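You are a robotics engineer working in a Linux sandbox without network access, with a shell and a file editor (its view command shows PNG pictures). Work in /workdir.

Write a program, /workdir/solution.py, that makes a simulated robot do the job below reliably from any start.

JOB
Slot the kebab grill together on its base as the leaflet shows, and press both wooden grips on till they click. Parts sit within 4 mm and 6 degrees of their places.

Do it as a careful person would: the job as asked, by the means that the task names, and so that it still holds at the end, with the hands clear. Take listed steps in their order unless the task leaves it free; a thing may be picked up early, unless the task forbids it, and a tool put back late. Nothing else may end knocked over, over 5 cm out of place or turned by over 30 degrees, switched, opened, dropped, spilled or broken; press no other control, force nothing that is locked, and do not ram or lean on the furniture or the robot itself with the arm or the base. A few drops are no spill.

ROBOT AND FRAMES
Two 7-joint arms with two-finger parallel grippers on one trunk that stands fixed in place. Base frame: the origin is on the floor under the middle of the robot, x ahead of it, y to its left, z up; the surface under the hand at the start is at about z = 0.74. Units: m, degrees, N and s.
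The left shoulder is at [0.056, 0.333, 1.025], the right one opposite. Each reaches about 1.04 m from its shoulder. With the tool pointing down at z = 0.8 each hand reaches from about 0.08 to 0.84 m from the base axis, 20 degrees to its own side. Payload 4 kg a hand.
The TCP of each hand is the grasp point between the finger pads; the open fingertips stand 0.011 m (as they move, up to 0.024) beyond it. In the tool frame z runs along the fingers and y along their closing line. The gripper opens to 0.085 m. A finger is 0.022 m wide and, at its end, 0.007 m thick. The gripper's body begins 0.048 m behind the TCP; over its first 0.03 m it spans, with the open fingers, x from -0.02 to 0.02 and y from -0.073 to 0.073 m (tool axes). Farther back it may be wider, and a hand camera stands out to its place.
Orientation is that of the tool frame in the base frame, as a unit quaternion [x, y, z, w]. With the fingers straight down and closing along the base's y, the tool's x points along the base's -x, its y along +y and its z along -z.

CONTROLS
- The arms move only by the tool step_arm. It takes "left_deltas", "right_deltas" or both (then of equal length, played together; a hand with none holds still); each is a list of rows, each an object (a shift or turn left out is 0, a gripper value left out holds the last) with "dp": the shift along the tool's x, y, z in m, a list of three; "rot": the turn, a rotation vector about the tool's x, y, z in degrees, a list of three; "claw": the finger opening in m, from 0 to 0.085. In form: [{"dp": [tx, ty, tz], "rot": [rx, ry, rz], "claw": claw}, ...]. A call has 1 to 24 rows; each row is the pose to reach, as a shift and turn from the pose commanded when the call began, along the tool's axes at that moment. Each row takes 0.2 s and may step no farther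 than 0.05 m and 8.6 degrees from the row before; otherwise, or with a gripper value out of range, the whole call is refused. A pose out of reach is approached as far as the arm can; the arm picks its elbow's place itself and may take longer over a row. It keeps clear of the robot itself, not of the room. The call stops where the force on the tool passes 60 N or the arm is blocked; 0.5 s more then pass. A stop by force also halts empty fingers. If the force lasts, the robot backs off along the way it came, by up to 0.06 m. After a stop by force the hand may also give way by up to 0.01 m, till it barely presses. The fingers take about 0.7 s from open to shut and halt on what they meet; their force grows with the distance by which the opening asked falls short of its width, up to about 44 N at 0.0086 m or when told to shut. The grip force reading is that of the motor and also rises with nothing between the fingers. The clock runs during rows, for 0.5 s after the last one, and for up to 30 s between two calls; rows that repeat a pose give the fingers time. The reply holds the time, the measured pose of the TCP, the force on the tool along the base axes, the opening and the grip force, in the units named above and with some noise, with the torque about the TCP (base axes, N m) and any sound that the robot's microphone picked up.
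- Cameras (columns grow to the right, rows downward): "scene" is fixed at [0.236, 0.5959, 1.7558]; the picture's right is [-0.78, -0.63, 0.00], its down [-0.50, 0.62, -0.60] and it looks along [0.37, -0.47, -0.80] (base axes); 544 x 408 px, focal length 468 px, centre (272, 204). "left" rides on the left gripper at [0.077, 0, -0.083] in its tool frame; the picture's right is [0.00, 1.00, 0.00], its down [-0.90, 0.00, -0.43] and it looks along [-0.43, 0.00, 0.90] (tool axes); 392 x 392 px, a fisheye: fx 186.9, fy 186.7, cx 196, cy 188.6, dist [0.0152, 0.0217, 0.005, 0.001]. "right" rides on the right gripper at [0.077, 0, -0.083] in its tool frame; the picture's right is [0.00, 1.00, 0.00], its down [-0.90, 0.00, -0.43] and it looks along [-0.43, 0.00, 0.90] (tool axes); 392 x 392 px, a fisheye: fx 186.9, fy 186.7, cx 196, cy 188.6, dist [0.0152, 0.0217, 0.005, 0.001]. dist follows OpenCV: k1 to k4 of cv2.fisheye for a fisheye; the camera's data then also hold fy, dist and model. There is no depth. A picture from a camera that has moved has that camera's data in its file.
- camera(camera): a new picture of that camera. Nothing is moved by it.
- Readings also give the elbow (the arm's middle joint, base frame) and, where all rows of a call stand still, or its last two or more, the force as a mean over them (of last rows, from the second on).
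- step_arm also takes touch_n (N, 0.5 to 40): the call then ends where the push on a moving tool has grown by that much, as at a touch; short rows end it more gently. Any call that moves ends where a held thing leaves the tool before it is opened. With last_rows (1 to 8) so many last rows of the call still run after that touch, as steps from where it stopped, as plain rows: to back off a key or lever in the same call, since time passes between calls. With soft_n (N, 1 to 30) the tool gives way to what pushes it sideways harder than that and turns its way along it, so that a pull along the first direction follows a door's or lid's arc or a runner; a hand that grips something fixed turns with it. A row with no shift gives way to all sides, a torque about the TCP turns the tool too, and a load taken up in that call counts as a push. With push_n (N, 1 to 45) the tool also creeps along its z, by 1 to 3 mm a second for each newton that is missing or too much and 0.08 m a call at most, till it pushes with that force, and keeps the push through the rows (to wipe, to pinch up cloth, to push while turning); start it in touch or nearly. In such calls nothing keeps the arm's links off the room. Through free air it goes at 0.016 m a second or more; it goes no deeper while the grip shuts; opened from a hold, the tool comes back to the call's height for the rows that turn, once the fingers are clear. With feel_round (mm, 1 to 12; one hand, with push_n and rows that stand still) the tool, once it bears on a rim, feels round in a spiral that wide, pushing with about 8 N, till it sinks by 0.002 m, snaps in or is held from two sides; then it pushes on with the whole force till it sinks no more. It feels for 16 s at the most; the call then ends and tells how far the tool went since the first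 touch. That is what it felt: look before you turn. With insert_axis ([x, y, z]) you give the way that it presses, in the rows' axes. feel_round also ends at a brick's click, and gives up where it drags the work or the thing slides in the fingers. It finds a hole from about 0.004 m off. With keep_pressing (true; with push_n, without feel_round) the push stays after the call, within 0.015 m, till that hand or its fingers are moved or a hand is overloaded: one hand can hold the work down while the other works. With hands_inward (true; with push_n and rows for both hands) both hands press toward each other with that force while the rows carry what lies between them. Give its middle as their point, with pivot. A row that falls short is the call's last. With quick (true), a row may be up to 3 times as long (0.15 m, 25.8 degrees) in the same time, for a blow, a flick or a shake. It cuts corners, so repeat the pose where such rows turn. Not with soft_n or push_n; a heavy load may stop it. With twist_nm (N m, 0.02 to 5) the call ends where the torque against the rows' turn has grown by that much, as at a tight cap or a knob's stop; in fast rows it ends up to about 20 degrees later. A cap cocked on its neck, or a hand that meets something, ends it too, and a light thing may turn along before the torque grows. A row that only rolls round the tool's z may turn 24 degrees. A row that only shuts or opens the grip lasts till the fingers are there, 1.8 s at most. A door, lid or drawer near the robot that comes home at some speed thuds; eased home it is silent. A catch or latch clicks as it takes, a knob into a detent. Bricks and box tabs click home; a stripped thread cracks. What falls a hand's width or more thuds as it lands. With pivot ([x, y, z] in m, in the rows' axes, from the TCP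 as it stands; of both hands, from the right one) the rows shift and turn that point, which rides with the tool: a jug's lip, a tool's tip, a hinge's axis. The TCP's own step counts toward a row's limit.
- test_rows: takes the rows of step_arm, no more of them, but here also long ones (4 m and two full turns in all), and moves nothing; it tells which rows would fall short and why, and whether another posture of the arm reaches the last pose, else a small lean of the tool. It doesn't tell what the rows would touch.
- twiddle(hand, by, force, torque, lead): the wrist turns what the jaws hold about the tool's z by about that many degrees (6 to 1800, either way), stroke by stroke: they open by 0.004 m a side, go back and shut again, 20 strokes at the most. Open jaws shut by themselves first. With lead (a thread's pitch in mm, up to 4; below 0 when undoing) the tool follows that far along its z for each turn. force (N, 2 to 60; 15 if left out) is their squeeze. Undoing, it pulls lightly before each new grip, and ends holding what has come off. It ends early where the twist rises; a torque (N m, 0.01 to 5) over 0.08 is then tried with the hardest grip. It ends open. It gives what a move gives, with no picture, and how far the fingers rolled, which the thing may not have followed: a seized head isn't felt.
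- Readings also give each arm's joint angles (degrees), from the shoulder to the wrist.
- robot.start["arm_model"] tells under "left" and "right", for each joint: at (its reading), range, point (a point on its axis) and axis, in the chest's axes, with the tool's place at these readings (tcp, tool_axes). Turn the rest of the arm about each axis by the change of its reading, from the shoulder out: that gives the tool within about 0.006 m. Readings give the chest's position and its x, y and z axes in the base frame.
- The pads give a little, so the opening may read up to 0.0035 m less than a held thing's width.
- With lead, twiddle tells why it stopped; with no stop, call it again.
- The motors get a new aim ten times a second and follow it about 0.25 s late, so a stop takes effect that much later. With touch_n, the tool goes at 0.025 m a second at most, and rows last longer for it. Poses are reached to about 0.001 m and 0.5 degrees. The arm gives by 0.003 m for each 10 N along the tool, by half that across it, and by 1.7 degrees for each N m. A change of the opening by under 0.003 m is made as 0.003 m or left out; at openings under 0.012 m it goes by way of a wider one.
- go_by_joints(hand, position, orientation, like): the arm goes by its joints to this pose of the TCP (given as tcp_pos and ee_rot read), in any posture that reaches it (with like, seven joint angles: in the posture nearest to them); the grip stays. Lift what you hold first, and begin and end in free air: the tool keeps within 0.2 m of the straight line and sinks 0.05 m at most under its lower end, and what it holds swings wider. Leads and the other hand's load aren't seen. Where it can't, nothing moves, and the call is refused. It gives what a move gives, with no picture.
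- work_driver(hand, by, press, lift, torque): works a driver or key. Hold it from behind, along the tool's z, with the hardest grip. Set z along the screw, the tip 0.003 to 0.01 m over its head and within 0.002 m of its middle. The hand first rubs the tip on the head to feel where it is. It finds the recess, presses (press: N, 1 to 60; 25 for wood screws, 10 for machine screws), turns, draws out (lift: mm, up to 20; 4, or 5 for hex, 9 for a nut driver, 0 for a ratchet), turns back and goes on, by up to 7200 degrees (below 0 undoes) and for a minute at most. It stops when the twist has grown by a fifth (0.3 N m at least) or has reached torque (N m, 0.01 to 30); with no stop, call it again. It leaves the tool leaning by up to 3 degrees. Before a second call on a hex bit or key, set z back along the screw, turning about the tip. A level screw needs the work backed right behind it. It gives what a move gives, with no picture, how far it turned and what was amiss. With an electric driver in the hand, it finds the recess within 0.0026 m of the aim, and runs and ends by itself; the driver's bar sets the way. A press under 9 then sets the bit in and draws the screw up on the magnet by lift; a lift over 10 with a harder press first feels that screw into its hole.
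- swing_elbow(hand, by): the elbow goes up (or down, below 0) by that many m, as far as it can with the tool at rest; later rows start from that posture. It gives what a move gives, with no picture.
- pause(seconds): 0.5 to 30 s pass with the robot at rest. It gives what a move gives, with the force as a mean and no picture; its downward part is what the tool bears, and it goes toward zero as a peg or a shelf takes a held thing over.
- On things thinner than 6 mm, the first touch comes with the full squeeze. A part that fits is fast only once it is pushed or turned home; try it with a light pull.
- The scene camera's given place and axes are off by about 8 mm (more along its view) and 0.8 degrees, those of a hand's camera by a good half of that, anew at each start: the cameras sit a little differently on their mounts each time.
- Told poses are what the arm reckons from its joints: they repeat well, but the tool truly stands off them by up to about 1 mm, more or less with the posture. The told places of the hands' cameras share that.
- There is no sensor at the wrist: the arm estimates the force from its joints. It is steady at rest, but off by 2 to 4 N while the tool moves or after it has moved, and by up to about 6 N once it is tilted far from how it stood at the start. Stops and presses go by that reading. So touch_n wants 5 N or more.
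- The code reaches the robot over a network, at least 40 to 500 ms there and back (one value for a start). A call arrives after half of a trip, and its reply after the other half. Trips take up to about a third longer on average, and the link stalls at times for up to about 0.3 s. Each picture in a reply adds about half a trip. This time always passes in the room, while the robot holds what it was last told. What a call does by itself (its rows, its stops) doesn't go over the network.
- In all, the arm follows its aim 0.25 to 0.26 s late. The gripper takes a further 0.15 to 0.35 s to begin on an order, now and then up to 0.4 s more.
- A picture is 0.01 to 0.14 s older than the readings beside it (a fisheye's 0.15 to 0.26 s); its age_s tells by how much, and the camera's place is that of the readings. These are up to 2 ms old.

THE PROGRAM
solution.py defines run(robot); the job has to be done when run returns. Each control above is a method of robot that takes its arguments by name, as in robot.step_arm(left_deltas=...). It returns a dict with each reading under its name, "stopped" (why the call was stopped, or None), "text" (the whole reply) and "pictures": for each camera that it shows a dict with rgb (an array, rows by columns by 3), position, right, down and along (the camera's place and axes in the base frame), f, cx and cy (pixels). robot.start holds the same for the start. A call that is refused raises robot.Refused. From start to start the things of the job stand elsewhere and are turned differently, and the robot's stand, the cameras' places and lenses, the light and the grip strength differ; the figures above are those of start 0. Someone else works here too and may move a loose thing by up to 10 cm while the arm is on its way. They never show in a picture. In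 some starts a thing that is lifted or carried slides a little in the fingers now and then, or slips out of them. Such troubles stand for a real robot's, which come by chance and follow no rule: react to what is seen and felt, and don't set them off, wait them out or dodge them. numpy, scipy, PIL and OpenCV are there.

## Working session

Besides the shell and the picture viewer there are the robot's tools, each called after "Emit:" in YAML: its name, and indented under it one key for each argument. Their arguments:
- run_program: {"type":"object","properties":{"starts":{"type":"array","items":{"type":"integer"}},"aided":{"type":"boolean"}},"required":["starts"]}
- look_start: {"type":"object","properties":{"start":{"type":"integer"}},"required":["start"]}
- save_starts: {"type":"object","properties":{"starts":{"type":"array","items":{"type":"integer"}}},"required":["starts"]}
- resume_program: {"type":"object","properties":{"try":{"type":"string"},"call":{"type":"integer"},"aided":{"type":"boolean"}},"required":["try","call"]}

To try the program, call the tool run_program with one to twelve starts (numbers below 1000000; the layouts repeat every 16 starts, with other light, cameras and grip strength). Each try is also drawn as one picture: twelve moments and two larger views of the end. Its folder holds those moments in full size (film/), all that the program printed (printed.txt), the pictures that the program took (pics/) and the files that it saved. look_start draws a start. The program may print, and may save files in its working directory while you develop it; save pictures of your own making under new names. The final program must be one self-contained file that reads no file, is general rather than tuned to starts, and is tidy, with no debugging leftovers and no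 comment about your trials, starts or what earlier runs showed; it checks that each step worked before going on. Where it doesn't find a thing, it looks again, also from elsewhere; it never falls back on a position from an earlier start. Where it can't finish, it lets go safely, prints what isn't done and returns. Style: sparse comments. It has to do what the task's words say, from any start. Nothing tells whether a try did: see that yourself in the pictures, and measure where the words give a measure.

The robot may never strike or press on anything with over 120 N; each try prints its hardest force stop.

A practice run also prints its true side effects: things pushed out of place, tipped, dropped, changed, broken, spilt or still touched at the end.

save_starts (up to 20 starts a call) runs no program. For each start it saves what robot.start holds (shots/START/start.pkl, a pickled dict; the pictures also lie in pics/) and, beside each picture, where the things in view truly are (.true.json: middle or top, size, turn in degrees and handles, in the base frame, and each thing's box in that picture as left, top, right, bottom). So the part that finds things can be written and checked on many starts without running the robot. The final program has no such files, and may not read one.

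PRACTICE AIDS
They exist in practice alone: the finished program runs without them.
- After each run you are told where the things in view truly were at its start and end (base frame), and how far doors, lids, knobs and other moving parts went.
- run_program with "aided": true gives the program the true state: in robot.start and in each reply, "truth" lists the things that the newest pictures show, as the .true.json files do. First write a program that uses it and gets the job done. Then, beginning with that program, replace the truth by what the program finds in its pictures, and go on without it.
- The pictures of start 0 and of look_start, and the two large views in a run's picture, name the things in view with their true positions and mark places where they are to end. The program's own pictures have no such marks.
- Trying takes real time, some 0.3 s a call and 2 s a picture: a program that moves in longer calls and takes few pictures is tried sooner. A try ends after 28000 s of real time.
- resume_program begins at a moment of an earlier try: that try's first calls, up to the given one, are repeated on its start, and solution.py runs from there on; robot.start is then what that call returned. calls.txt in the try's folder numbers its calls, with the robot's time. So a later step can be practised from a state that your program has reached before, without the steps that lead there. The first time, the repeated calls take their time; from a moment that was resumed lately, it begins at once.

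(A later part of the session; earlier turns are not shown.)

```bash
cd /workdir && cat src/g_hand.py
```

```text
# Taking, carrying and fitting one part

# back: whence the hand comes. felt: the fingertips go on till they touch what lies under them.
Hold = collections.namedtuple('Hold', 'cost tool width opening back felt', defaults=[Z, False])
# hover and mouths: the heights over its place at which a part is sighted, and where it can catch (mm).
# nudges: shifts to try where it catches (mm). slide: how far it may sit off in the fingers.
Handling = collections.namedtuple('Handling', 'holds hover mouths nudges slide')


def holds(x, y, z, yaw, leans, width, opening, cost=0.0, spare=2.0):
    """Tool poses that put the pads on one spot of a part, the fingertips clear of the table. Lengths in mm."""
    found = []
    for lean in leans:
        sin, cos = math.sin(math.radians(lean)), math.cos(math.radians(lean))
        height = max(z * MM, fingertip(width * MM) * cos + 0.011 * abs(sin) + spare * MM)
        tool = flat(x * MM, y * MM, 0, yaw) * Pose([-0.012 * sin, 0, height], aim(0, lean))
        found.append(Hold(cost + abs(lean) / 20, tool, width * MM, opening * MM))
    return found


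def flat_holds(xs, z, yaw, depths, width, opening, cants=(0,)):
    """Pinches of a plate with the hand over its face and the fingertips so deep past its middle."""
    for x, turn, lean, cant, depth in itertools.product(xs, (0, 180), (0, -15, 15, -30, 30), cants, depths):
        R = rv(-90 * X) @ aim(yaw + turn, lean) @ rv(cant * X)
        deep = depth - 11 * abs(R[1, 0]) * (depth < 2) + width / 2 * abs(R[1, 1]) * math.cos(math.radians(cant))
        span = (width * math.cos(math.radians(cant)) + 3 * abs(R[1, 1])) * MM
        tool = Pose(MM * np.array([x, 0, z]), R) * Pose((deep * MM / -R[1, 2] - fingertip(span)) * Z)
        cost = (abs(lean) + abs(cant)) / 10 + (max(depths) - depth) / 5
        yield Hold(cost, tool, span, opening * MM, -R[:, 2], True)


def face_holds(shape, *spots):
    """Pinches of a plate by its faces, at spots given by x, z and the turn from up to outward."""
    for (x, z, out), turn, yaw in itertools.product(spots, (-40, -20, 0, 20, 40), (0, 180)):
        tool = Pose(MM * np.array([x, 0, z]), rv((out + turn) * Y) @ aim(yaw))
        yield Hold(15 * norm(tool.t - shape.middle) + abs(turn) / 40, tool, 3 * MM, 24 * MM, -tool.R[:, 2])


CROSS = np.array([(1, 0), (-1, 0), (0, 1), (0, -1)])
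PLATE_SLIDE = 4, 0.3, 4, 0.25, 3, 0.2
SLIDES, SWINGS = ([Pose([x * MM, 0, z * MM], rv(pitch * Y)) for x, z, pitch in lattice(*spans)] for spans in (
    (range(-12, 13, 3), range(-28, 3, 2), range(-15, 16, 3)), ((-6, 0, 6), (-12, -6, 0, 6), range(0, 360, 4))))
WIRE_SPOTS = [(x, y, abs(x) / 12 + abs(y) / 40) for x, y in lattice((0, -18, 18, -34, 34), (0, -26.35, 26.35, -52.7, 52.7))]
WIRE_HOLDS = [hold for x, y, cost in WIRE_SPOTS for hold in holds(x, y, 0, 0, [0], 56.2, 70, cost + 0.3, 0.7)]
DEEP_HOLDS = [hold for x, y, cost in WIRE_SPOTS for hold in holds(x, y, 0, 0, range(-30, 31, 15), 56.2, 70, cost, -7)]
HANDLING = {
    END: Handling(holds(0, 0, 134, 0, range(0, 41, 10), 3, 28), 40, (24, 18),
                  [(1.3, 0), (-1.3, 0), (2.6, 0), (-2.6, 0)], PLATE_SLIDE),
    SIDE: Handling([hold for x in (0, -20, 20) for hold in holds(x, 0, 64, 0, range(0, 36, 7), 3, 28, abs(x) / 5)],
                   88, (74, 40, 34), [(0, 1), (0, -1), (1.5, 0), (-1.5, 0)], PLATE_SLIDE),
    COAL: Handling(holds(0, 0, 36, 0, range(0, 31, 10), 3, 30), 120, (107, 77), 2 * CROSS, (4, 0.5, 3, 0.7, 3, 0.5)),
    GRID: Handling(WIRE_HOLDS + DEEP_HOLDS, 44, (34,), 3 * CROSS, (2, 0.3, 1, 0.4, 1.5, 0.3)),
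    GRIP: Handling(holds(0, 0, 27, 0, range(0, 51, 10), 22, 46), 27, (15,),
                   [(0, 0.8), (0, -0.8), (2.5, 0), (-2.5, 0)], (1, 0.3, 2, 0.5, 0.6, 0.3))}

FACE_HOLDS = {END: [*face_holds(END, (0, 140, 0), (76, 100, 45), (76, 70, 90), (76, 40, 90), (70, 12, 135), (0, 32, 180))],
              SIDE: [*face_holds(SIDE, (0, 70, 0), (60, 70, 0), (100, 70, 0), (132, 68, 45), (132, 40, 90),
                                 (60, 10, 180), (0, 10, 180))]}
FLAT_HOLDS = {END: [*flat_holds((-40, 40), 41, 0, [-2], 3, 20), *flat_holds([0], 142, 90, (1.5, 7, 13), 50, 70)],
              SIDE: [*flat_holds((-20, 20, -45, 45, -70, 70, -95, 95), 40, 0, (2.5, 7, 13), 80, 85, (0, -10, 10, -20, 20))]}


class Way:
    """One way to take a part: the arm, the part's pose in the tool and the fingers' openings."""

    def __init__(self, cost, arm, part, tool, hold):
        self.cost, self.arm, self.part = cost, arm, part
        self.width, self.opening, self.felt = hold.width, hold.opening, hold.felt
        self.held, self.back = tool.inv() * part.pose, hold.tool.R.T @ hold.back
        depth = fingertip(hold.width) - 0.004 if hold.felt else 0.012
        self.pads = Pose(depth * Z, np.column_stack([np.cross(Y, self.back), Y, self.back]))
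        self.origin = self.goal = None

    def tool(self, pose=None, off=0.0):
        return (pose or self.part.pose) * self.held.inv() * Pose(off * self.back)

    def twist(self, pose):
        """The lever with which the part's weight turns it between the pads."""
        tool = self.tool(pose)
        return np.cross(pose(self.part.shape.middle) - tool(self.pads.t), -Z) @ tool.R[:, 1]

    def lifted(self):
        """The same hold once the part has swung as far as its weight takes it."""
        way, tool = copy.copy(self), self.tool()
        braced = self.felt and self.width < 0.01
        if abs(self.twist(self.part.pose)) > (0.048 if braced else 0.028):
            while abs(twist := way.twist(tool * way.held)) > 0.012:
                way.held = way.pads * Pose(R=rv(math.copysign(2, twist) * Y)) * way.pads.inv() * way.held
        return way

    @property
    def loaded(self):
        return self.arm.gap > max(self.width - 0.0045, 0.001)

    @property
    def gripped(self):
        return self.loaded and self.arm.gap < self.width + min(self.width - 0.001, 0.0045)


def cheapest(options):
    return min((option for option in options if option[0] < math.inf), key=lambda option: option[0], default=None)


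class Hands(Bench):
    def __init__(self, robot):
        super().__init__(robot)
        self.way, self.misses, self.spot, self.setbacks = None, [], None, 0

    def ways(self, part, choice=None, obstacles=None):
        obstacles = self.besides(part) if obstacles is None else obstacles
        frame = footing(part)
        for hold, turn in itertools.product(choice or HANDLING[part.shape].holds, TURNS):
            tool = frame * turn * hold.tool
            strains = [arm.strain(tool, tool.shifted(0.025 * Z)) for arm in self.arms]
            stages = [(tool, hold.opening), (tool.shifted(0.003 * hold.felt * Z), hold.width),
                      (frame * turn * hold.tool.shifted(0.04 * hold.back), hold.opening)]
            clear = min(strains) < math.inf and min(hand_room(*stage, obstacles) for stage in stages)
            if clear > 0.001:
                cost = hold.cost + max(0.012 / clear - 0.8, 0) + sum(tool.near(miss, 0.015, 15) for miss in self.misses)
                yield from (Way(cost + strain, arm, part, tool, hold)
                            for arm, strain in zip(self.arms, strains) if strain < math.inf)

    def fitting(self, ways, pose):
        """Cost, way and half turn that bring a part to this pose most easily."""
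        options = []
        for way, turn in itertools.product(ways, TURNS):
            seat = way.tool(pose * turn)
            hover = seat.shifted(HANDLING[way.part.shape].hover * MM * Z)
            options.append((way.cost + way.arm.strain(seat, hover), way, turn))
        return cheapest(options) or (math.inf, None, None)

    def lookout(self, way):
        """A pose of the hand at which its camera has the part in clear view."""
        options = []
        for turn, lean, y in itertools.product((0, -40, 40), (0, 15, 30), (-0.11, 0.11)):
            R = aim(way.tool().yaw + turn, lean)
            aside = centre(way.part) + y * R[:, 1]
            tool = Pose(aside + R[:, 2] * (CLEAR + 0.05 - aside[2]) / R[2, 2], R)
            span = norm(way.arm.stretch(tool))
            options.append((min(way.arm.strain(tool), 9) + (abs(turn) + lean) / 60 + 2 * abs(span - 0.5), tool))
        return cheapest(options)[1]

    def sight(self, way):
        """Looks at the part from above and from close by; gives the pose over it, unless it lies otherwise."""
        arm, part, reckoned = way.arm, way.part, way.part.pose
        self.other(arm).park()
        arm.travel(self.lookout(way), way.opening)
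        views = [self.look(arm)]
        self.locate(part, views)
        if not part.pose.near(reckoned, 0.015, 10):
            return None
        reckoned, rise = part.pose, (way.held(part.shape.rim) @ way.back).max() + 0.045
        arm.travel(way.tool(off=rise))
        views.append(self.look(arm))
        if self.track(part, views[1:]) < 0.5 or not part.pose.near(reckoned, 0.008, 5):
            self.misses.append(way.tool(reckoned))
            part.chain[0].renew(reckoned)
            return None
        self.track(part, views)
        if part.shape is GRIP and not on_end(part):
            part.chain[0].renew(rolled_right(views, part, self.besides(part)).pose)
        return way.tool(off=rise) if part.pose.near(reckoned, 0.01, 20) else None

    def take(self, way):
        self.way, arm = way, way.arm
        over = self.sight(way)
        if not over:
            return False
        tool = way.tool()
        arm.go(over, exact=True)
        arm.move(way.tool(off=-0.006 if way.felt else 0.003), step=0.005, touch_n=6 if way.felt else 9)
        if arm.pose.near(tool, 0.007, 3):
            if not way.felt:
                arm.go(tool, exact=True)
            arm.claw(max(way.width - 0.009, 0))
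            if way.gripped:
                way.origin = tool
                return True
            arm.claw(way.opening)
        self.misses.append(tool)
        arm.go(over)
        return False

    def carry(self, way, goal, height=None):
        arm, part = way.arm, way.part
        if part in self.loose:
            self.loose.remove(part)
            up = footing(part).R[:, 2]
            swing = max(TABLE - (arm.pose * way.held)(part.shape.rim)[:, 2].min(), 0)
            arm.go(arm.pose.shifted(0.025 * (up if up[2] > 0.85 else Z) + swing * Z), step=0.008)
        load = np.concatenate([way.held(part.shape.rim), hand(Pose(), way.width)])
        hang = max(-(load @ tool.R[2]).min() for tool in (arm.pose, goal))
        arm.cross(goal, height or CLEAR + max(hang, 0.04), step=0.03)
        if not way.loaded:
            raise Trouble(f'the {part.shape.name} was lost on the way')

    def release(self, way, opening):
        way.origin = None
        way.arm.claw(opening)

    def vantage(self, way, seat, hover):
        """Where the free hand sees the held part and its place side on, clear of the working arm."""
        watcher, target = self.other(way.arm), (seat * way.held)(way.part.shape.middle)
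        worker = np.concatenate([way.arm.outline(tool) for tool in (seat, hover)])
        options = []
        for bearing, distance, side in itertools.product(range(0, 360, 10), (0.16, 0.2, 0.24, 0.3), (-90, 90)):
            out = rz(bearing) @ X
            R = rv(np.cross(Z, out) * 20) @ aim(bearing + side)
            tool = Pose(at(target + distance * out + 0.04 * rz(bearing - side) @ X, CLEAR + 0.04), R)
            cost = watcher.strain(tool) + 4 * abs(np.cross(out, seat.R[:, 1])[2]) + 15 * distance + max(out[0], 0) * 4
            if cost < math.inf:
                clear = norm(watcher.outline(tool)[:, None] - worker, axis=2).min()
                options.append((cost + max(0.17 - clear, 0) * 100 if clear > 0.135 else math.inf, tool))
        if not cheapest(options):
            raise Trouble('the free hand cannot get a view of the place')
        return cheapest(options)[1]

    def aimed_place(self, shape, place):
        """Where a part has to go as the end plates really stand."""
        nominal = self.base.pose * place
        if shape is END:
            return nominal
        ends = [self.fitted[socket].pose for socket in PLACES[END]]
        height = {SIDE: 0.1, COAL: 0.11, GRID: 0.07, GRIP: 0.15}[shape] * Z
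        if shape is GRIP:
            end = ends[PLACES[GRIP].index(place)]
            return flat(*end(height)[:2], nominal.t[2], end.yaw)
        a, b = (end(height) for end in ends)
        return flat(*((a + b) / 2)[:2], self.base.pose.t[2], heading(b - a)) * place

    def watch(self, arm, *held):
        """Pictures from both hands, with the grill refitted to them."""
        views = [self.look(arm), self.look(self.other(arm))]
        views[1].tool.renew(views[1].tool.pose, (1.5, 1.5, 1.5, 0.3, 0.3, 0.3))
        self.locate(self.base, views, held)
        return views

    def hanging(self, way, views):
        """The held part, wherever it has slid between the pads; the first view is that of its own hand."""
        shape, tumbled, pads, tool, tries = way.part.shape, way.part.tumbled, way.pads, views[0].tool, []
        slack = (4, 1, 4, 2, 3, 1) if way.felt else HANDLING[shape].slide
        slides = SLIDES + SWINGS * (tumbled and shape in FACE_HOLDS)
        poses = [tool.pose * pads * slid * pads.inv() * way.held for slid in slides]
        match = edge_match(views, shape, np.array([p.R for p in poses]), np.array([p.t for p in poses]), tumbled)
        for slid in [Pose()] + [slides[k] for k in np.argsort(-match)[:24:3]]:
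            part = Body(shape, tool, Link(pads * slid, slack), Link(pads.inv() * way.held), tumbled=tumbled)
            refit(views, [part], self.besides())
            part.rating = part.score - 0.1 * bool(tries)
            tries.append(part)
        part = max(tries, key=lambda body: body.rating)
        if part.score < (0.3 if shape is GRIP else 0.5):
            raise Trouble(f'the {shape.name} hangs askew in the fingers')
        return part

    def gauge(self, way, place, turn):
        """Sees how the part sits in the fingers; gives the tool pose at which it is home."""
        arm, shape = way.arm, way.part.shape
        views = self.watch(arm, fixed(shape, arm.pose * way.held))
        part = self.hanging(way, views)
        fit(views, [part, loosen(self.base, 4, 2), *self.fitted.values()], self.loose, reaches=(4, 2.5, 2))
        way.held = views[0].tool.pose.inv() * part.pose
        return arm.pose * views[0].tool.pose.inv() * way.tool(self.aimed_place(shape, place) * turn)

    def lower(self, way, seat):
        """Feels the part down into its place in small steps; where it catches, tries again a little aside."""
        arm, handling = way.arm, HANDLING[way.part.shape]
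        nudges = [(seat * way.held).R @ at(nudge, 0) * MM for nudge in handling.nudges]
        height, aside = handling.mouths[0] + 6, np.zeros(3)
        arm.go(seat.shifted((height + 2) * MM * Z), step=0.01, exact=True)
        arm.shift(-2 * MM * Z)
        free = arm.push
        while height > 0:
            ahead = max(mouth for mouth in (*handling.mouths, 3) if mouth < height + 9)
            step = np.clip(height - ahead - 3, 2, 8)
            arm.shift(-step * MM * Z)
            height -= step
            if arm.push - free > 3.5:
                stands = (arm.pose.t[2] - seat.t[2]) / MM
                if stands <= 9 or not nudges:
                    return stands <= 9
                rise = 7 + max(stands - height, 0)
                arm.shift(rise * MM * Z)
                arm.shift(nudges[0] - aside)
                arm.shift(-2 * MM * Z)
                height, aside = height + rise - 2, nudges.pop(0)
        return True

    def insert(self, way, place):
        """Brings the held part over its place and into it, watched by the other hand."""
        arm, watcher, up = way.arm, self.other(way.arm), HANDLING[way.part.shape].hover * MM * Z
        turn = self.fitting([way], self.base.pose * place)[2] or Pose()
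        seat = way.tool(self.base.pose * place * turn)
        for _ in range(6):
            hover = seat.shifted(up)
            if not all(arm.eased(tool).near(tool, 1, 1) for tool in (seat, hover)):
                raise Trouble('the grill is out of reach')
            if way.part in self.loose or not hover.near(arm.pose, 0.025, 12):
                watcher.park()
                self.carry(way, hover)
                watcher.travel(self.vantage(way, seat, hover), 0.0)
            arm.go(hover, step=0.01, exact=True)
            seat = self.gauge(way, place, turn)
            if seat.shifted(up).near(hover, 0.006, 2):
                base = self.base.pose
                if self.lower(way, seat) and self.watch(arm) and base.near(self.base.pose, 0.008, 3):
                    return
                arm.go(raised(arm.pose, hover.t[2]), step=0.005)
        raise Trouble(f'the {way.part.shape.name} does not go in')

    def press(self, arm, limit):
        """Pushes straight down, harder and harder, till the grip clicks."""
        start, free, arm.heard = arm.pose, arm.push, ''
        for _ in range(30):
            if 'snap' in arm.heard or arm.push - free > limit or arm.pose.t[2] < start.t[2] - 0.012:
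                break
            arm.shift(at(0.5 * (start.t - arm.pose.t), -0.002))
        arm.shift(max(arm.push - free, 0) * 0.0004 * Z)
        return 'snap' in arm.heard

    def install(self, way, place):
        arm, shape = way.arm, way.part.shape
        self.insert(way, place)
        if shape is GRIP and self.press(arm, 30):
            self.clicked.add(place)
        self.release(way, way.width + 0.014)
        arm.go(raised(arm.pose, CLEAR + 0.04), step=0.02, exact=True)
        self.enter(shape, place)
        self.watch(arm)
        if not self.confirm(place, 0.6 if shape is GRID else 0.4):
            raise Trouble(f'the {shape.name} does not sit right')
        self.other(arm).park()

    def click(self, place):
        """Presses a grip home with shut fingers."""
        top = self.fitted[place].pose(0.026 * Z)
        options = []
        for arm, head, lean in itertools.product(self.arms, range(0, 360, 15), (0, 15, 30, 45)):
            R = aim(head, lean)
            tool = Pose(top - R @ [-0.011 * (lean > 0), 0, fingertip(0)], R)
            options.append((min(arm.strain(tool, tool.shifted(0.02 * Z)), 99) + lean / 10, arm, tool))
        _, arm, tool = cheapest(options)
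        self.other(arm).park()
        arm.travel(tool.shifted(0.03 * Z), 0.0)
        arm.sink(tool)
        clicked = self.press(arm, 48)
        arm.go(tool.shifted(0.04 * Z))
        if not clicked:
            raise Trouble('a grip did not click')
        self.clicked.add(place)

    def let_go(self):
        """Puts back what is still held and parks both hands."""
        way, self.way = self.way, None
        if way:
            with contextlib.suppress(Trouble, self.robot.Refused):
                self.other(way.arm).park()
                if way.origin and way.loaded:
                    self.carry(way, way.origin.shifted(0.05 * Z))
                    way.arm.go(way.origin.shifted(0.02 * Z), step=0.008)
                    way.arm.sink(way.origin)
            self.spot = centre(way.part) if way.part in self.loose else way.arm.pose.t
            self.doubtful.append(way.part)
            if way.origin and way.loaded:
                self.release(way, way.opening)
        for arm in self.arms:
            with contextlib.suppress(Trouble, self.robot.Refused):
                arm.park()
```

```bash
cd /workdir && cat src/h_job.py; cat dev/z_log.py; cat dev/res.py dev/drop.py dev/s.sh dev/l.sh
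```

```text
# The job

RIM_HOLDS = [hold for spot in [(x, y, 42, 0) for x in range(-80, 81, 20) for y in (-88.4, 88.4)]
             + [(x, y, 42, 90) for x in (-148.5, 148.5) for y in (-20, 0, 20)]
             for hold in holds(*spot, (0, 15, 30, 45), 3, 24)]
HANDLE_HOLDS = [hold for x in (-76.6, 76.6) for hold in holds(x, 0, 40, 90, (0, 15, 30, 45), 13, 35)]
ROLL_HOLDS = holds(0, 0, 0, 90, [-25], 76, 85)
TOPPLE_HOLDS = holds(7, 0, 55, 0, [-25], 24, 46) + holds(0, 7, 55, 90, [-25], 24, 46)
PASSES = lattice((0.48, 0.58), (-0.1, 0.05, 0.2), range(0, 360, 30), (0, -25, 25, -50, 50), (0, -45, 45, -90, 90))


def grip_holds(grip):
    """All holds that serve to move a grip about, also where it lies close to something."""
    if on_end(grip):
        return holds(0, 0, 68, 0, range(0, 46, 15), 24, 42) + holds(0, 0, 68, 90, range(0, 46, 15), 24, 42)
    width = 26 if 45 < grip.pose.tilt < 135 else 22
    return (holds(0, 0, 27, 0, range(0, 51, 10), width, 46) + holds(0, 0, 0, 90, range(-30, 46, 15), 76, 85, 3)
            + [hold for x in (-24, 24) for hold in holds(x, 0, 27, 0, range(-45, 46, 15), width, 40, 3)])


class Job(Hands):
    def spots(self, grip, obstacles):
        """Free poses for a grip on the table as it is rolled now: roomy, near and well away from the edge first."""
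        found = []
        for point in lattice(np.arange(0.3, 0.72, 0.025), np.arange(-0.5, 0.35, 0.025)):
            depth = cv2.pointPolygonTest(self.ground, tuple(point), True)
            clear = room(at(point, TABLE + 0.02)[None], obstacles)
            if depth > 0.02 and clear > 0.03:
                found.append((0.3 * norm(point - centre(grip)[:2]) - 3 * min(clear, 0.12) - min(depth, 0.12), *point))
        for (_, x, y), yaw in itertools.product(sorted(found), range(0, 360, 30)):
            pose = flat(x, y, TABLE, yaw) * footing(grip).inv() * grip.pose
            if room(pose(GRIP.hull), obstacles) > 0.018:
                yield fixed(GRIP, pose)

    def setting(self, grip, wanted, obstacles):
        """A way to move a grip to a spot that is as wanted, else to one that both arms reach."""
        def shared(spot):
            return len({way.arm for way in self.ways(spot, grip_holds(spot)[:6], obstacles) if way.cost < 1.5}) == 2

        ways = sorted(self.ways(grip, grip_holds(grip)), key=lambda way: way.cost)[:6]
        for test in (wanted, shared) if ways else ():
            for spot in self.spots(grip, obstacles):
                able = [way for way in ways if way.arm.strain(way.tool(spot.pose)) < 1.5]
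                for way in able if able and test(spot) else ():
                    if hand_room(way.tool(spot.pose), way.opening, self.besides(grip)) > 0.008:
                        way.goal = spot.pose
                        return way
        return None

    def rolling(self, grip, obstacles, limit=2.0):
        """A way to give a grip a quarter turn toward upright."""
        options = []
        for way in () if grip.tumbled else self.ways(grip, TOPPLE_HOLDS if on_end(grip) else ROLL_HOLDS, obstacles):
            forward = rz(way.tool().yaw) @ X
            R = rv(90 * np.cross(forward, Z)) @ grip.pose.R
            way.goal = Pose(at(centre(grip) - R @ GRIP.middle, TABLE - (GRIP.rim @ R[2]).min()), R)
            tools = way.tool(), way.tool(way.goal), way.tool(way.goal).shifted(0.04 * Z)
            cost = way.arm.strain(*tools)
            if (forward @ grip.pose.R[:, 2] > -0.5 and cost < limit
                    and min(hand_room(tool, way.opening, obstacles) for tool in tools) > 0.03):
                options.append((cost + way.cost, way))
        return options and cheapest(options)[1]

    def headroom(self, way, goal):
        """The lowest height at which hand and grip pass everything on their way."""
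        arm, obstacles = way.arm, self.besides(way.part)
        for height in np.arange(max(arm.pose.t[2], goal.t[2]) + 0.03, CLEAR + 0.05, 0.015):
            tools = map(arm.eased, arm.path(raised(arm.pose, height), raised(goal, height), 0.02))
            if all(min(hand_room(tool, way.width, obstacles), room((tool * way.held)(GRIP.hull), obstacles)) > 0.018
                   for tool in tools):
                return height
        return None

    def relay(self, way):
        """Puts a grip down again at the way's goal."""
        if self.take(way):
            arm, goal = way.arm, way.tool(way.goal)
            self.carry(way, goal.shifted(0.02 * Z), self.headroom(way, goal))
            arm.sink(goal)
            self.release(way, way.opening)
            self.loose.append(fixed(GRIP, way.goal))
            arm.go(arm.pose.shifted(0.04 * Z), step=0.02)

    def advance_grip(self):
        """Fits a grip that stands upright in reach, or else brings one a step nearer to that."""
        def fitting(grip):
            options = [(*self.fitting(self.ways(grip, obstacles=obstacles), self.base.pose * place), place)
                       for place in self.vacant(GRIP)]
            return cheapest(option for option in options if option[0] < 7)

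        for grip in sorted(self.lying(GRIP)[::-1], key=lambda grip: grip.pose.tilt > 45):
            obstacles = self.besides(grip)
            if grip.pose.tilt > 45:
                way = self.rolling(grip, obstacles) or self.setting(
                    grip, lambda spot: self.rolling(spot, obstacles, 0.8), obstacles)
            elif option := fitting(grip):
                return self.take(option[1]) and self.install(option[1], option[3])
            else:
                way = self.setting(grip, fitting, obstacles)
            if way:
                return self.relay(way)
        raise Trouble('no grip is in reach')

    def worst_strain(self, base, ways):
        """The strain of the hardest step that is left, were the base at this pose."""
        worst = 0.0
        for shape, parts in ways.items():
            table = [[self.fitting(part, base * place)[0] for place in self.vacant(shape)] for part in parts]
            worst = max(worst, min(max((row[k] for k, row in enumerate(rows)), default=0)
                                   for rows in itertools.permutations(table)))
            if worst == math.inf:
                break
        return worst

    def nearer(self, part, strain, obstacles):
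        """If the strain is too much where a part lies, the nearest free pose at which it is not."""
        options = [(strain(part.pose) - 0.7, None)]
        for d in sorted(lattice(np.arange(-0.2, 0.021, 0.01), np.arange(-0.1, 0.101, 0.01), [0]), key=norm):
            if options[-1][0] < 2.2 + 10 * norm(d):
                break
            goal = part.pose.shifted(d)
            if norm(d) > 0.015 and room(goal(part.shape.hull), obstacles) > 0.012:
                options.append((strain(goal) + 10 * norm(d), goal))
        return (cheapest(options) or [None, None])[1]

    def base_goal(self):
        ways = {shape: [list(self.ways(part, obstacles=[])) for part in self.lying(shape)] for shape in (END, SIDE, COAL)}
        for shape, choice in (GRID, WIRE_HOLDS), (GRIP, HANDLING[GRIP].holds):
            anywhere = [Way(hold.cost, self.arms[1], fixed(shape, Pose()), hold.tool, hold) for hold in choice]
            ways[shape] = [anywhere] * len(PLACES[shape])
        for part in itertools.chain(*ways.values()):
            least = min((way.cost for way in part), default=0)
            for way in part:
                way.cost = 0.5 * (way.cost - least)
        obstacles = [body for body in self.besides(*self.grill) if body.shape is not GRIP]
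        return self.nearer(self.base, lambda pose: self.worst_strain(pose, ways), obstacles)

    def grid_goal(self, grid):
        def strain(pose):
            return min((way.cost for way in self.ways(fixed(GRID, pose), WIRE_HOLDS, [])), default=math.inf)

        return grid.pose.t[2] < TABLE + 0.005 and grid.pose.tilt < 3 and self.nearer(grid, strain, self.besides(grid))

    def drag(self, part, goal, choice):
        """Slides a part straight to the goal, pinching it where the pull passes near its middle."""
        pull, options = at(goal.t - part.pose.t, 0), []
        for way in self.ways(part, choice):
            lever = way.tool()(way.pads.t) - centre(part)
            options.append((way.cost + way.arm.strain(way.tool(goal)) + 60 * abs(np.cross(lever, pull)[2]) / norm(pull)
                            + (lever @ pull < 0), way))
        if not cheapest(options):
            raise Trouble(f'the {part.shape.name} is out of reach')
        _, way = cheapest(options)
        if self.take(way):
            arm, start = way.arm, way.arm.pose
            try:
                arm.go(start.shifted(pull), step=0.008, touch_n=40)
            finally:
                part.chain[0].renew(arm.pose * start.inv() * part.pose)
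                self.release(way, way.opening)
            arm.travel(self.lookout(way))
            self.locate(part, [self.look(arm)])

    def make_room(self):
        """One step toward having the base in reach and no grip in its way; true once that is so."""
        goal = self.base_goal()
        swept = [fixed(BASE, Pose(t, self.base.pose.R))
                 for t in np.linspace(self.base.pose.t, (goal or self.base.pose).t, 4)]
        built = [fixed(shape, swept[-1].pose * place) for shape in PLACES for place in PLACES[shape]]

        def clear(grip):
            ways = self.ways(grip, grip_holds(grip), [swept[-1], *built, *self.furniture])
            return room(grip.pose(GRIP.hull), swept) > (0.015 if goal else 0) and any(way.cost < 2.5 for way in ways)

        for grip in self.lying(GRIP):
            way = not clear(grip) and self.setting(grip, clear, swept + built + self.besides(grip))
            if way:
                return self.relay(way)
        return not goal or self.drag(self.base, goal, RIM_HOLDS)

    def placing(self, ways):
        """Cost, way and vacant place of the easiest fitting of a plate that is held over its middle."""
        options = [(*self.fitting([way], self.base.pose * place)[:2], place) for way in ways
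                   if way.held.R[2, 2] < -0.6 and abs(way.held.inv().t[0]) < 0.04 for place in self.vacant(way.part.shape)]
        return cheapest(options) or (math.inf, None, None)

    def passing(self, way):
        """Cost and way for the other hand to take a held plate over, at a pose in the air."""
        def effort(way, pose):
            tool, twist = way.tool(pose), abs(way.twist(pose))
            if twist > 0.025:
                return math.inf
            return way.arm.strain(tool, way.tool(pose, 0.09)) + 60 * twist + (angle(tool.R[:, 2], -Z) / 70) ** 2

        shape, taker, takings, options = way.part.shape, self.other(way.arm), [], []
        giver = KDTree(hand(way.held.inv(), way.opening))
        for hold, turn in itertools.product(HANDLING[shape].holds + FACE_HOLDS[shape], TURNS):
            onward = Way(hold.cost, taker, fixed(shape, Pose()), turn * hold.tool, hold)
            clear = min(giver.query(hand(onward.tool(off=off), hold.opening))[0].min() for off in (0, 0.03, 0.06))
            if clear > 0.008:
                takings.append((min(self.placing([onward])[0], 15 + hold.cost) + 200 * max(0.02 - clear, 0), onward))
        takings = sorted(takings, key=lambda taking: taking[0])[:8]
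        for x, y, yaw, tip, spin in PASSES:
            R = rz(yaw) @ rv(tip * X) @ rv(spin * Y)
            pose = Pose([x, y, CLEAR - (shape.rim @ R[2]).min()] - at(R @ shape.middle, 0), R)
            tool, strain = way.tool(pose), effort(way, pose)
            for cost, onward in takings if strain < 6 else ():
                cost, other = cost + strain + effort(onward, pose), onward.tool(pose)
                if cost < math.inf:
                    clear = norm(way.arm.outline(tool)[3:, None] - taker.outline(other)[3:], axis=2).min()
                    crossed = max(0, 0.1 + way.arm.side * (tool.R[1, 2] - other.R[1, 2]))
                    options.append((5 + cost + 5 * crossed if clear > 0.135 else math.inf, onward, pose))
        cost, onward, pose = cheapest(options) or (math.inf, None, None)
        if onward:
            onward.part = Body(shape, Link(pose), tumbled=True)
        return cost, onward

    def hand_over(self, way, onward):
        """Gives the way in which the plate is held afterward: the old one if it has swung in the fingers."""
        giver, taker, part, reckoned = way.arm, onward.arm, onward.part, way.held
        taker.park()
        self.carry(way, way.tool(part.pose))
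        taker.travel(onward.tool(off=0.1), onward.opening)
        part.chain[0].renew(self.hanging(way, [self.look(giver), self.look(taker)]).pose)
        way.held = giver.pose.inv() * part.pose
        if not way.held.near(reckoned, 0.012, 8):
            return way
        taker.go(onward.tool(off=0.06), onward.tool(), step=0.008)
        taker.claw(0.0)
        if not onward.gripped:
            taker.claw(onward.opening)
            taker.go(onward.tool(off=0.1), step=0.008)
            raise Trouble(f'the {part.shape.name} could not be handed over')
        onward.origin = onward.tool(flat(*way.origin.t[:2], TABLE + 0.03, part.pose.yaw))
        self.release(way, way.opening)
        self.way = onward
        giver.go(giver.pose * Pose(0.1 * way.back), step=0.01)
        return onward

    def rescuing(self, part):
        """The way to take a fallen plate that leads to its place most easily."""
        ways = list(self.ways(part, FACE_HOLDS[part.shape] + FLAT_HOLDS[part.shape]))
        for way in ways:
            way.cost += 60 * abs(way.twist(part.pose)) + 3 * (way.lifted().held is not way.held)
        return cheapest((way.cost + min(self.placing([way.lifted()])[0], self.passing(way.lifted())[0]), way)
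                        for way in sorted(ways, key=lambda way: way.cost)[:10])

    def rescue(self, way):
        """Takes a fallen plate as it lies and passes it from hand to hand till it can be fitted."""
        if not self.take(way):
            return None
        way.held = way.lifted().held
        way.origin = way.origin.shifted(max(TABLE - (way.origin * way.held)(way.part.shape.rim)[:, 2].min(), 0) * Z)
        for _ in range(5):
            (cost, _, place), (detour, onward) = self.placing([way]), self.passing(way)
            if cost < detour:
                return self.install(way, place)
            if onward:
                way = self.hand_over(way, onward)
        raise Trouble(f'the {way.part.shape.name} cannot be brought into a fitting hold')

    def step(self):
        """Does the next thing that the leaflet calls for, or what has to come before it."""
        if self.unclicked:
            return self.click(self.unclicked[0])
        shape = next(shape for shape in PLACES if self.vacant(shape))
        parts, places = self.lying(shape), self.vacant(shape)
        if len(parts) < (len(places) if self.setbacks < 3 and shape is not GRIP else 1):
            raise Trouble(f'the {shape.name} is not to be seen')
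        if not self.fitted and not self.make_room():
< truncated lines 271-275 >
...lf.drag(*parts, goal, HANDLE_HOLDS)
        for part in parts if shape in FACE_HOLDS else ():
            if part.tumbled and self.placing(self.ways(part))[0] > 8 and (option := self.rescuing(part)):
                return self.rescue(option[1])
        table = {(part, place): self.fitting(self.ways(part), self.base.pose * place) for part in parts for place in places}
        options = []
        for (part, place), (cost, way, _) in table.items():
            rest = sum(min(table[key][0], 20) for key in table if not {part, place} & {*key})
            blocked = room((self.base.pose * place)(shape.hull), [p for p in self.loose if p is not part]) < 0.005
            options.append((cost + rest + 30 * blocked - 9 * part.tumbled, way, place))
        if not cheapest(options):
            raise Trouble(f'the {shape.name} is out of reach')
        _, way, place = cheapest(options)
        return self.take(way) and self.install(way, place)

    def undone(self):
        return ([f'{shape.name} not fitted' for shape in PLACES for _ in self.vacant(shape)]
                + ['wooden grip not clicked home'] * len(self.unclicked))

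    def work(self, attempt):
        views = self.tour(attempt)
        if self.ground is None:
            self.survey(views)
        else:
            self.review(views, around(self.spot, 0.14 + 0.04 * self.setbacks) if self.spot is not None else AREA)
        idle = 0
        while left := self.undone():
            self.step()
            idle += 1
            if self.undone() != left:
                idle = self.setbacks = 0
            elif idle > 12:
                raise Trouble('the work makes no headway')


def run(robot):
    job = Job(robot)
    for attempt in itertools.count():
        try:
            job.work(attempt)
        except (Trouble, robot.Refused) as trouble:
            job.setbacks += 1
            print(f'Setback: {trouble}')
        finally:
            job.let_go()
        if not job.undone() or job.setbacks > 6 or attempt > 30:
            break
    print('Not done: ' + ', '.join(job.undone()) if job.undone() else 'The grill is put together.')


# ---- development logging ----
import pickle as _pk, traceback as _tb, time as _time
np.set_printoptions(suppress=True, linewidth=220, precision=4)
_S = {'shots': [], 'log': open('log.txt', 'w'), 'job': None, 'truth': [], 'depth': 0, 'events': []}
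_NAMES = {'grill base': BASE, 'grill end plate': END, 'grill side plate': SIDE, 'charcoal plate': COAL, 'wire grid': GRID, 'wooden grip': GRIP}
def _now(): return _S['job'].arms[0].readings['time'] if _S['job'] else 0
def L(*a):
    print('%6.1f' % _now(), ' ' * _S['depth'], *a, file=_S['log'], flush=True)
def _err(body):
    T = [t for t in _S['truth'] if _NAMES.get(t['name']) is body.shape]
    if not T: return ''
    t = min(T, key=lambda t: norm(centre(body) - t['centre']))
    return 'err %s t%.0f/%.0f' % (((centre(body) - t['centre']) * 1000).round(1), t['tilt'], body.pose.tilt)
def _show(x):
    if isinstance(x, Body): return '%s%s y%.0f' % (x.shape.name[:4], centre(x).round(3), x.pose.yaw)
    if isinstance(x, Way): return '%s %s lean%.0f c%.1f' % (x.arm.name, _show(x.part) + ' w%.0f ' % (x.width * 1000) + _show(x.goal), angle(x.tool().R[:, 2], -Z), x.cost)
    if isinstance(x, Pose): return 'P%s y%.0f' % (x.t.round(3), x.yaw)
    if isinstance(x, (bool, np.bool_)): return str(x)
    if isinstance(x, float): return '%.2f' % x
    return ''
def _wrap(cls, name, after=None, quiet=False):
    if not hasattr(cls, name): return
    f = getattr(cls, name)
    def g(self, *a, **k):
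        if not quiet: L('>' + name, *[_show(x) for x in a])
        _S['depth'] += 1; t0 = _time.process_time()
        try: r = f(self, *a, **k)
        except Trouble as e:
            L('TROUBLE in', name, e); raise
        finally: _S['depth'] -= 1
        if after: after(self, r, *a)
        elif r is not None: L('<' + name, _show(r), 'cpu %.0f' % (_time.process_time() - t0))
        return r
    setattr(cls, name, g)
_call = Arm.call
def _logged_call(self, control, **k):
    try: return _call(self, control, **k)
    finally:
        extra = [l for l in self.readings['text'].split('\n') if l and not l.startswith(('time', 'left', 'right', 'chest'))]
        if extra: L('  *', self.name, self.pose.t, 'F', self.read('ft_force'), 'gap', self.gap, [e[:160] for e in extra], self.read('joint angles').round())
Arm.call = _logged_call
_follow = Arm.follow
def _logged_follow(self, poses, *a, **k):
    p0 = self.pose; r = _follow(self, poses, *a, **k)
    if not r and 'touch_n' not in k: L('  * SHORT', self.name, 'from', p0.t, 'to', poses[-1].t, poses[-1].R[:, 2].round(2), 'at', self.pose.t, self.pose.R[:, 2].round(2), 'off %.1f' % norm(rotvec(self.pose.R.T @ poses[-1].R)), len(poses), self.read('joint angles').round(), self.posture(poses[-1]).round())
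    return r
Arm.follow = _logged_follow
def _look(self, arm):
    rep = self.robot.camera(camera=arm.name); d = dict(rep['pictures'][arm.name])
    d.update(cam=arm.name, truth=rep.get('truth'), tag='%.0f' % _now(), mount=(arm.mount.pose.t, arm.mount.pose.R),
             state={k: v for k, v in arm.readings.items() if k not in ('arm_model', 'pictures', 'text', 'truth')},
             bodies=[(b.shape.name, b.pose.t, b.pose.R) for b in self.besides()])
    if _S['shots'] and _S['shots'][-1]['tag'] == d['tag']: _S['truth'] = _S['truth'] + (d['truth'] or [])
    else: _S['truth'] = d['truth'] or []
    _S['shots'].append(d)
    v = View(d, arm.mount, [(a.pose, a.gap) for a in (arm, self.other(arm))]); v.n = len(_S['shots']) - 1
    return v
Bench.look = _look
_fit = fit
def fit(views, bodies, *a, **k):
    _fit(views, bodies, *a, **k); _S['last'] = bodies
    for v in views:
        _S['shots'][v.n]['fit'] = ((v.pose.t, v.pose.R), [(b.shape.name, b.pose.t, b.pose.R) for b in bodies])
def _scores(bs): return ' '.join('%s %.2f/%d' % (b.shape.name[:4], b.score, b.seen) for b in bs)
def _after_gauge(self, seat, way, place, turn):
    d = way.arm.pose * way.held; g = seat * way.held; slid = way.first.inv() * way.held if hasattr(way, 'first') else Pose()
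    L('gauge #%d' % (len(_S['shots']) - 2), 'off', ((d.inv() * g).t * 1000).round(1), rotvec(d.R.T @ g.R).round(2), 'slid', (slid.t * 1000).round(1), rotvec(slid.R).round(1), _scores(_S['last']), _err(_S['last'][0]))
def _after_take(self, ok, way):
    if ok: way.first = way.held; L('<take', _show(way), 'gap', way.arm.gap, 'force', way.arm.read('grip_force'), 'span %.3f' % norm(way.arm.stretch(way.arm.pose)), way.arm.read('joint angles').round())
    else: L('<take none', len(self.misses), 'gap', way.arm.gap)
def _after_track(self, r, part, views, *a):
    L('track', [v.n for v in views][:3], _show(part), _scores(_S['last']), _err(part),
      *(['play'] + [(b.chain[1].x * b.chain[1].sigma * [1e3, 1e3, 1e3, 1, 1, 1]).round(1) for b in list(self.fitted.values())[-2:]] if part is self.base else []))
def _after_survey(self, r):
    for b in self.grill + self.loose: L('  ', _show(b), '%.2f' % b.score, _err(b))
_shift = Arm.shift
def _logged_shift(self, d):
    p = self.pose.t; _shift(self, d)
    _S.setdefault('steps', []).append('%.1f:%.1f%s' % ((self.pose.t[2] - 0.74) * 1000, self.push, '' if norm(d[:2]) < 5e-4 else '~'))
Arm.shift = _logged_shift
def _after_steps(self, r, *a):
    L('steps', r, ' '.join(_S.pop('steps', [])), *(['seat %.1f' % ((a[1].t[2] - 0.74) * 1000), 'F', a[0].arm.read('ft_force')] if len(a) > 1 and isinstance(a[1], Pose) else []))
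_wrap(Bench, 'survey', lambda s, r, v: _after_survey(s, r)); _wrap(Bench, 'review', lambda s, r, *a: _after_survey(s, r)); _wrap(Bench, 'track', _after_track, True)
_wrap(Bench, 'find', lambda s, r, sh, *a: s.ground is not None and L('find', sh.name, r and (_show(r), '%.2f' % r.rating, _err(r))), True)
_wrap(Bench, 'find_fallen', lambda s, r, sh, *a: L('fallen', sh.name, r and (_show(r), '%.2f' % r.rating, r.tumbled, _err(r))), True)
_wrap(Hands, 'take', _after_take, True); _wrap(Hands, 'gauge', _after_gauge, True); _wrap(Hands, 'lower', _after_steps, True); _wrap(Hands, 'press', _after_steps, True)
for _n in ('base_goal', 'vantage', 'headroom'): _wrap(Job, _n, None, True)
for _n in 'install click relay drag let_go rescue hand_over'.split(): _wrap(Job, _n)
_work = Job.work
def _logged_work(self, *a):
    try: _work(self, *a)
    except Exception as e:
        L('SETBACK', repr(e), _truth_now(self.robot) if _S['truth'] else ''); raise
Job.work = _logged_work
def _truth_now(robot):
    return [(t['name'][-10:], t['centre'], t['yaw'], t['tilt']) for t in robot.camera(camera='scene').get('truth') or [] if t['name'] in _NAMES]
_rolled = rolled_right
def rolled_right(views, grip, others):
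    b = _rolled(views, grip, others); L('rolled', 'cap', b.pose.R[:, 2].round(2), 'rating %.2f' % b.rating, [(t['yaw'], t['tilt']) for t in _S['truth'] if t['name'] == 'wooden grip' and norm(centre(b) - t['centre']) < .02][:1]); return b
_init = Bench.__init__
def _logged_init(self, robot): _init(self, robot); _S['job'] = self
Bench.__init__ = _logged_init
_tour = Bench.tour
def _logged_tour(self, n):
    r = _tour(self, n); _S['truth'] = [t for d in _S['shots'][-8:] for t in d['truth'] or []]; L('tour', len(_S['shots']) - 8); return r
Bench.tour = _logged_tour
def _verdict(robot):
    T = {}
    for c in ('left', 'right', 'scene'):
        for t in robot.camera(camera=c).get('truth') or []:
            if t['name'] in _NAMES: T[t['name'], tuple(t['centre'])] = t
    base = [t for t in T.values() if t['name'] == 'grill base']
    if not base: return
    B = flat(*base[0]['centre'][:2], TABLE, base[0]['yaw']); out = []; worst = 0
    for t in T.values():
        sh = _NAMES[t['name']]
        if sh is BASE: continue
        e = min((B.inv()(t['centre']) - p(sh.middle) for p in PLACES[sh]), key=norm) * 1000
        worst = max(worst, norm(e)); out.append('%s%s' % (sh.name[:4], e.round().astype(int)) + (' t%d' % t['tilt'] if t['tilt'] > 1 else ''))
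    L('VERDICT', 'OK' if worst < 4 and len(out) == 8 else 'BAD', len(out), 'worst %.1f' % worst, *out)
_run = run
def run(robot):
    try: _run(robot)
    except Exception:
        L(' < '.join(l.strip() for l in _tb.format_exc().splitlines()[::-1] if l.startswith('    ') and '^' not in l and '~' not in l and 'try:' not in l)[:500], _tb.format_exc().splitlines()[-1]); print(_tb.format_exc().splitlines()[-1])
    finally:
        if _S['truth']: _verdict(robot)
        _pk.dump(_S['shots'], open('shots.pkl', 'wb'))
# builds solution.py that restores the job's state from a shot of an earlier run (for resume_program)
import sys,pickle,os,numpy as np
run,k=sys.argv[1],int(sys.argv[2]); stop=sys.argv[3] if len(sys.argv)>3 else 'None'
spot=sys.argv[4]
os.system('cd /workdir && ./mk.sh')
S=pickle.load(open(f'/workdir/runs/{run}/shots.pkl','rb')); st=pickle.load(open('/workdir/shots/0/start.pkl','rb'))
mounts={c:[np.array(x).tolist() for x in [d for d in S if d['cam']==c][-1]['mount']] for c in('left','right')}
lit=lambda B:[(n,t.tolist(),R.tolist()) for n,t,R in B]
model={a:{'point':[np.array(st['arm_model'][a]['point'][0]).tolist()]} for a in('left','right')}
open('/workdir/solution.py','a').write(f'''

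_SH = {{s.name: s for s in (BASE, END, SIDE, COAL, GRID, GRIP, RACK)}}
_init2 = Job.__init__
def _restored(j, robot):
    robot.start.setdefault('arm_model', {model!r})
    _init2(j, robot)
    for a in j.arms: a.mount.renew(Pose(*{mounts!r}[a.name]))
    B = [fixed(_SH[n], Pose(t, R)) for n, t, R in {lit(S[k]['bodies'])!r}]
    j.base = B[0]; j.furniture = [b for b in B if b.shape is RACK]
    for b in B[1:]:
        if b.shape is RACK: continue
        home = [p for p in j.vacant(b.shape) if b.pose.near(j.base.pose * p, 0.006, 6)]
        j.enter(b.shape, home[0]) if home else j.loose.append(b)
    j.ground = cv2.convexHull(np.concatenate([Pose(t, R)(_SH[n].rim) for n, t, R in {lit(S[8]['bodies'])!r}])[:, :2].astype(np.float32))
    for a in j.arms: a.bound = (a.side * j.ground[:, 0, 1]).max() + 0.15
    j.spot = np.array({spot})
    j.stands = [fixed(_SH[n], Pose(t, R)) for n, t, R in {lit(S[8]['bodies'][1:5])!r}]
Job.__init__ = _restored
_step2 = Job.step
def _limited(j):
    if len(j.fitted) >= {stop}: raise SystemError('enough')
    _step2(j)
Job.step = _limited
''')
# builds a practice solution.py that lets parts fall on purpose: drop.py "{'end plate':1,...}" stop_after_fitted seed
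import sys,os
os.system('cd /workdir && ./mk.sh')
open('/workdir/solution.py','a').write(f'''

_TO_DROP, _STOP, _SEED = {sys.argv[1]}, {sys.argv[2]}, {sys.argv[3]}
_carry = Hands.carry
def _dropping_carry(j, way, goal, height=None):
    shape, arm = way.part.shape, way.arm
    if 'rng' not in _S: _S['rng'] = np.random.default_rng(_SEED + int(np.asarray(j.robot.start['pictures']['scene']['rgb']).sum()))
    rng = _S['rng']
    if way.part in j.loose and not way.part.tumbled and _TO_DROP.get(shape.name, 0) > 0 and (
            height is None and (_TO_DROP[shape.name] >= len(j.vacant(shape)) or rng.random() < 0.5) or height and rng.random() < 0.3):
        _TO_DROP[shape.name] -= 1
        follow = arm.follow
        def cut(poses, *a, **k):
            if len(poses) < 6: return follow(poses, *a, **k)
            del arm.follow
            n = int(rng.uniform(0.35, 0.95) * len(poses)); start = arm.pose
            rows = [{{'dp': d.t.tolist(), 'rot': rotvec(d.R).tolist()}} for d in (start.inv() * p for p in poses[:n])]
            if n > 24: follow(poses[:n - 10]); start = arm.pose; rows = [{{'dp': d.t.tolist(), 'rot': rotvec(d.R).tolist()}} for d in (start.inv() * p for p in poses[n - 10:n])]
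            rows[-3 if len(rows) > 2 else 0]['claw'] = min(way.width + 0.015, 0.085)
            arm.call('step_arm', **{{arm.name + '_deltas': rows}}); arm.call('pause', seconds=1); arm.claw(max(way.width - 0.009, 0)); L('DROP', shape.name, arm.pose.t)
            raise Trouble('dropped on purpose')
        arm.follow = cut
    try: return _carry(j, way, goal, height)
    finally: arm.__dict__.pop('follow', None)
Hands.carry = _dropping_carry
_step2 = Job.step
def _limited(j):
    if len(j.fitted) >= _STOP: L('ENOUGH'); raise SystemError('enough')
    _step2(j)
Job.step = _limited
_w3 = Job.work
def _few(j, attempt):
    if j.setbacks > 4: L('GIVEUP'); raise SystemError('giveup')
    _w3(j, attempt)
Job.work = _few
''')
#!/bin/bash
# short story of a run
awk -v a=${2:-0} -v b=${3:-99999} '$1>=a && $1<=b' /workdir/runs/$1/log.txt | grep -E "SETBACK|DROP|fallen|tour|>rescue|>hand_over|>drag|<take none|SHORT|left the tool|TROUBLE in (take|hand)|VERDICT|Error${X}" | sed -E 's/\) \[\(.*/)/; s/ +/ /g' | cut -c1-${W:-190}
#!/bin/bash
# log of a run between two times, without the routine review lines
awk -v a=${2:-0} -v b=${3:-99999} '$1>=a && $1<=b' /workdir/runs/$1/log.txt | cut -c1-${W:-260} | grep -v 'track \[[0-9]*, [0-9]*, [0-9]*\] \(side\|wire\|char\|wood\)' | grep -v '^ *[0-9.]*     \(side\|wire\|char\|wood\|base\|end \)' | grep -v '>review'
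```

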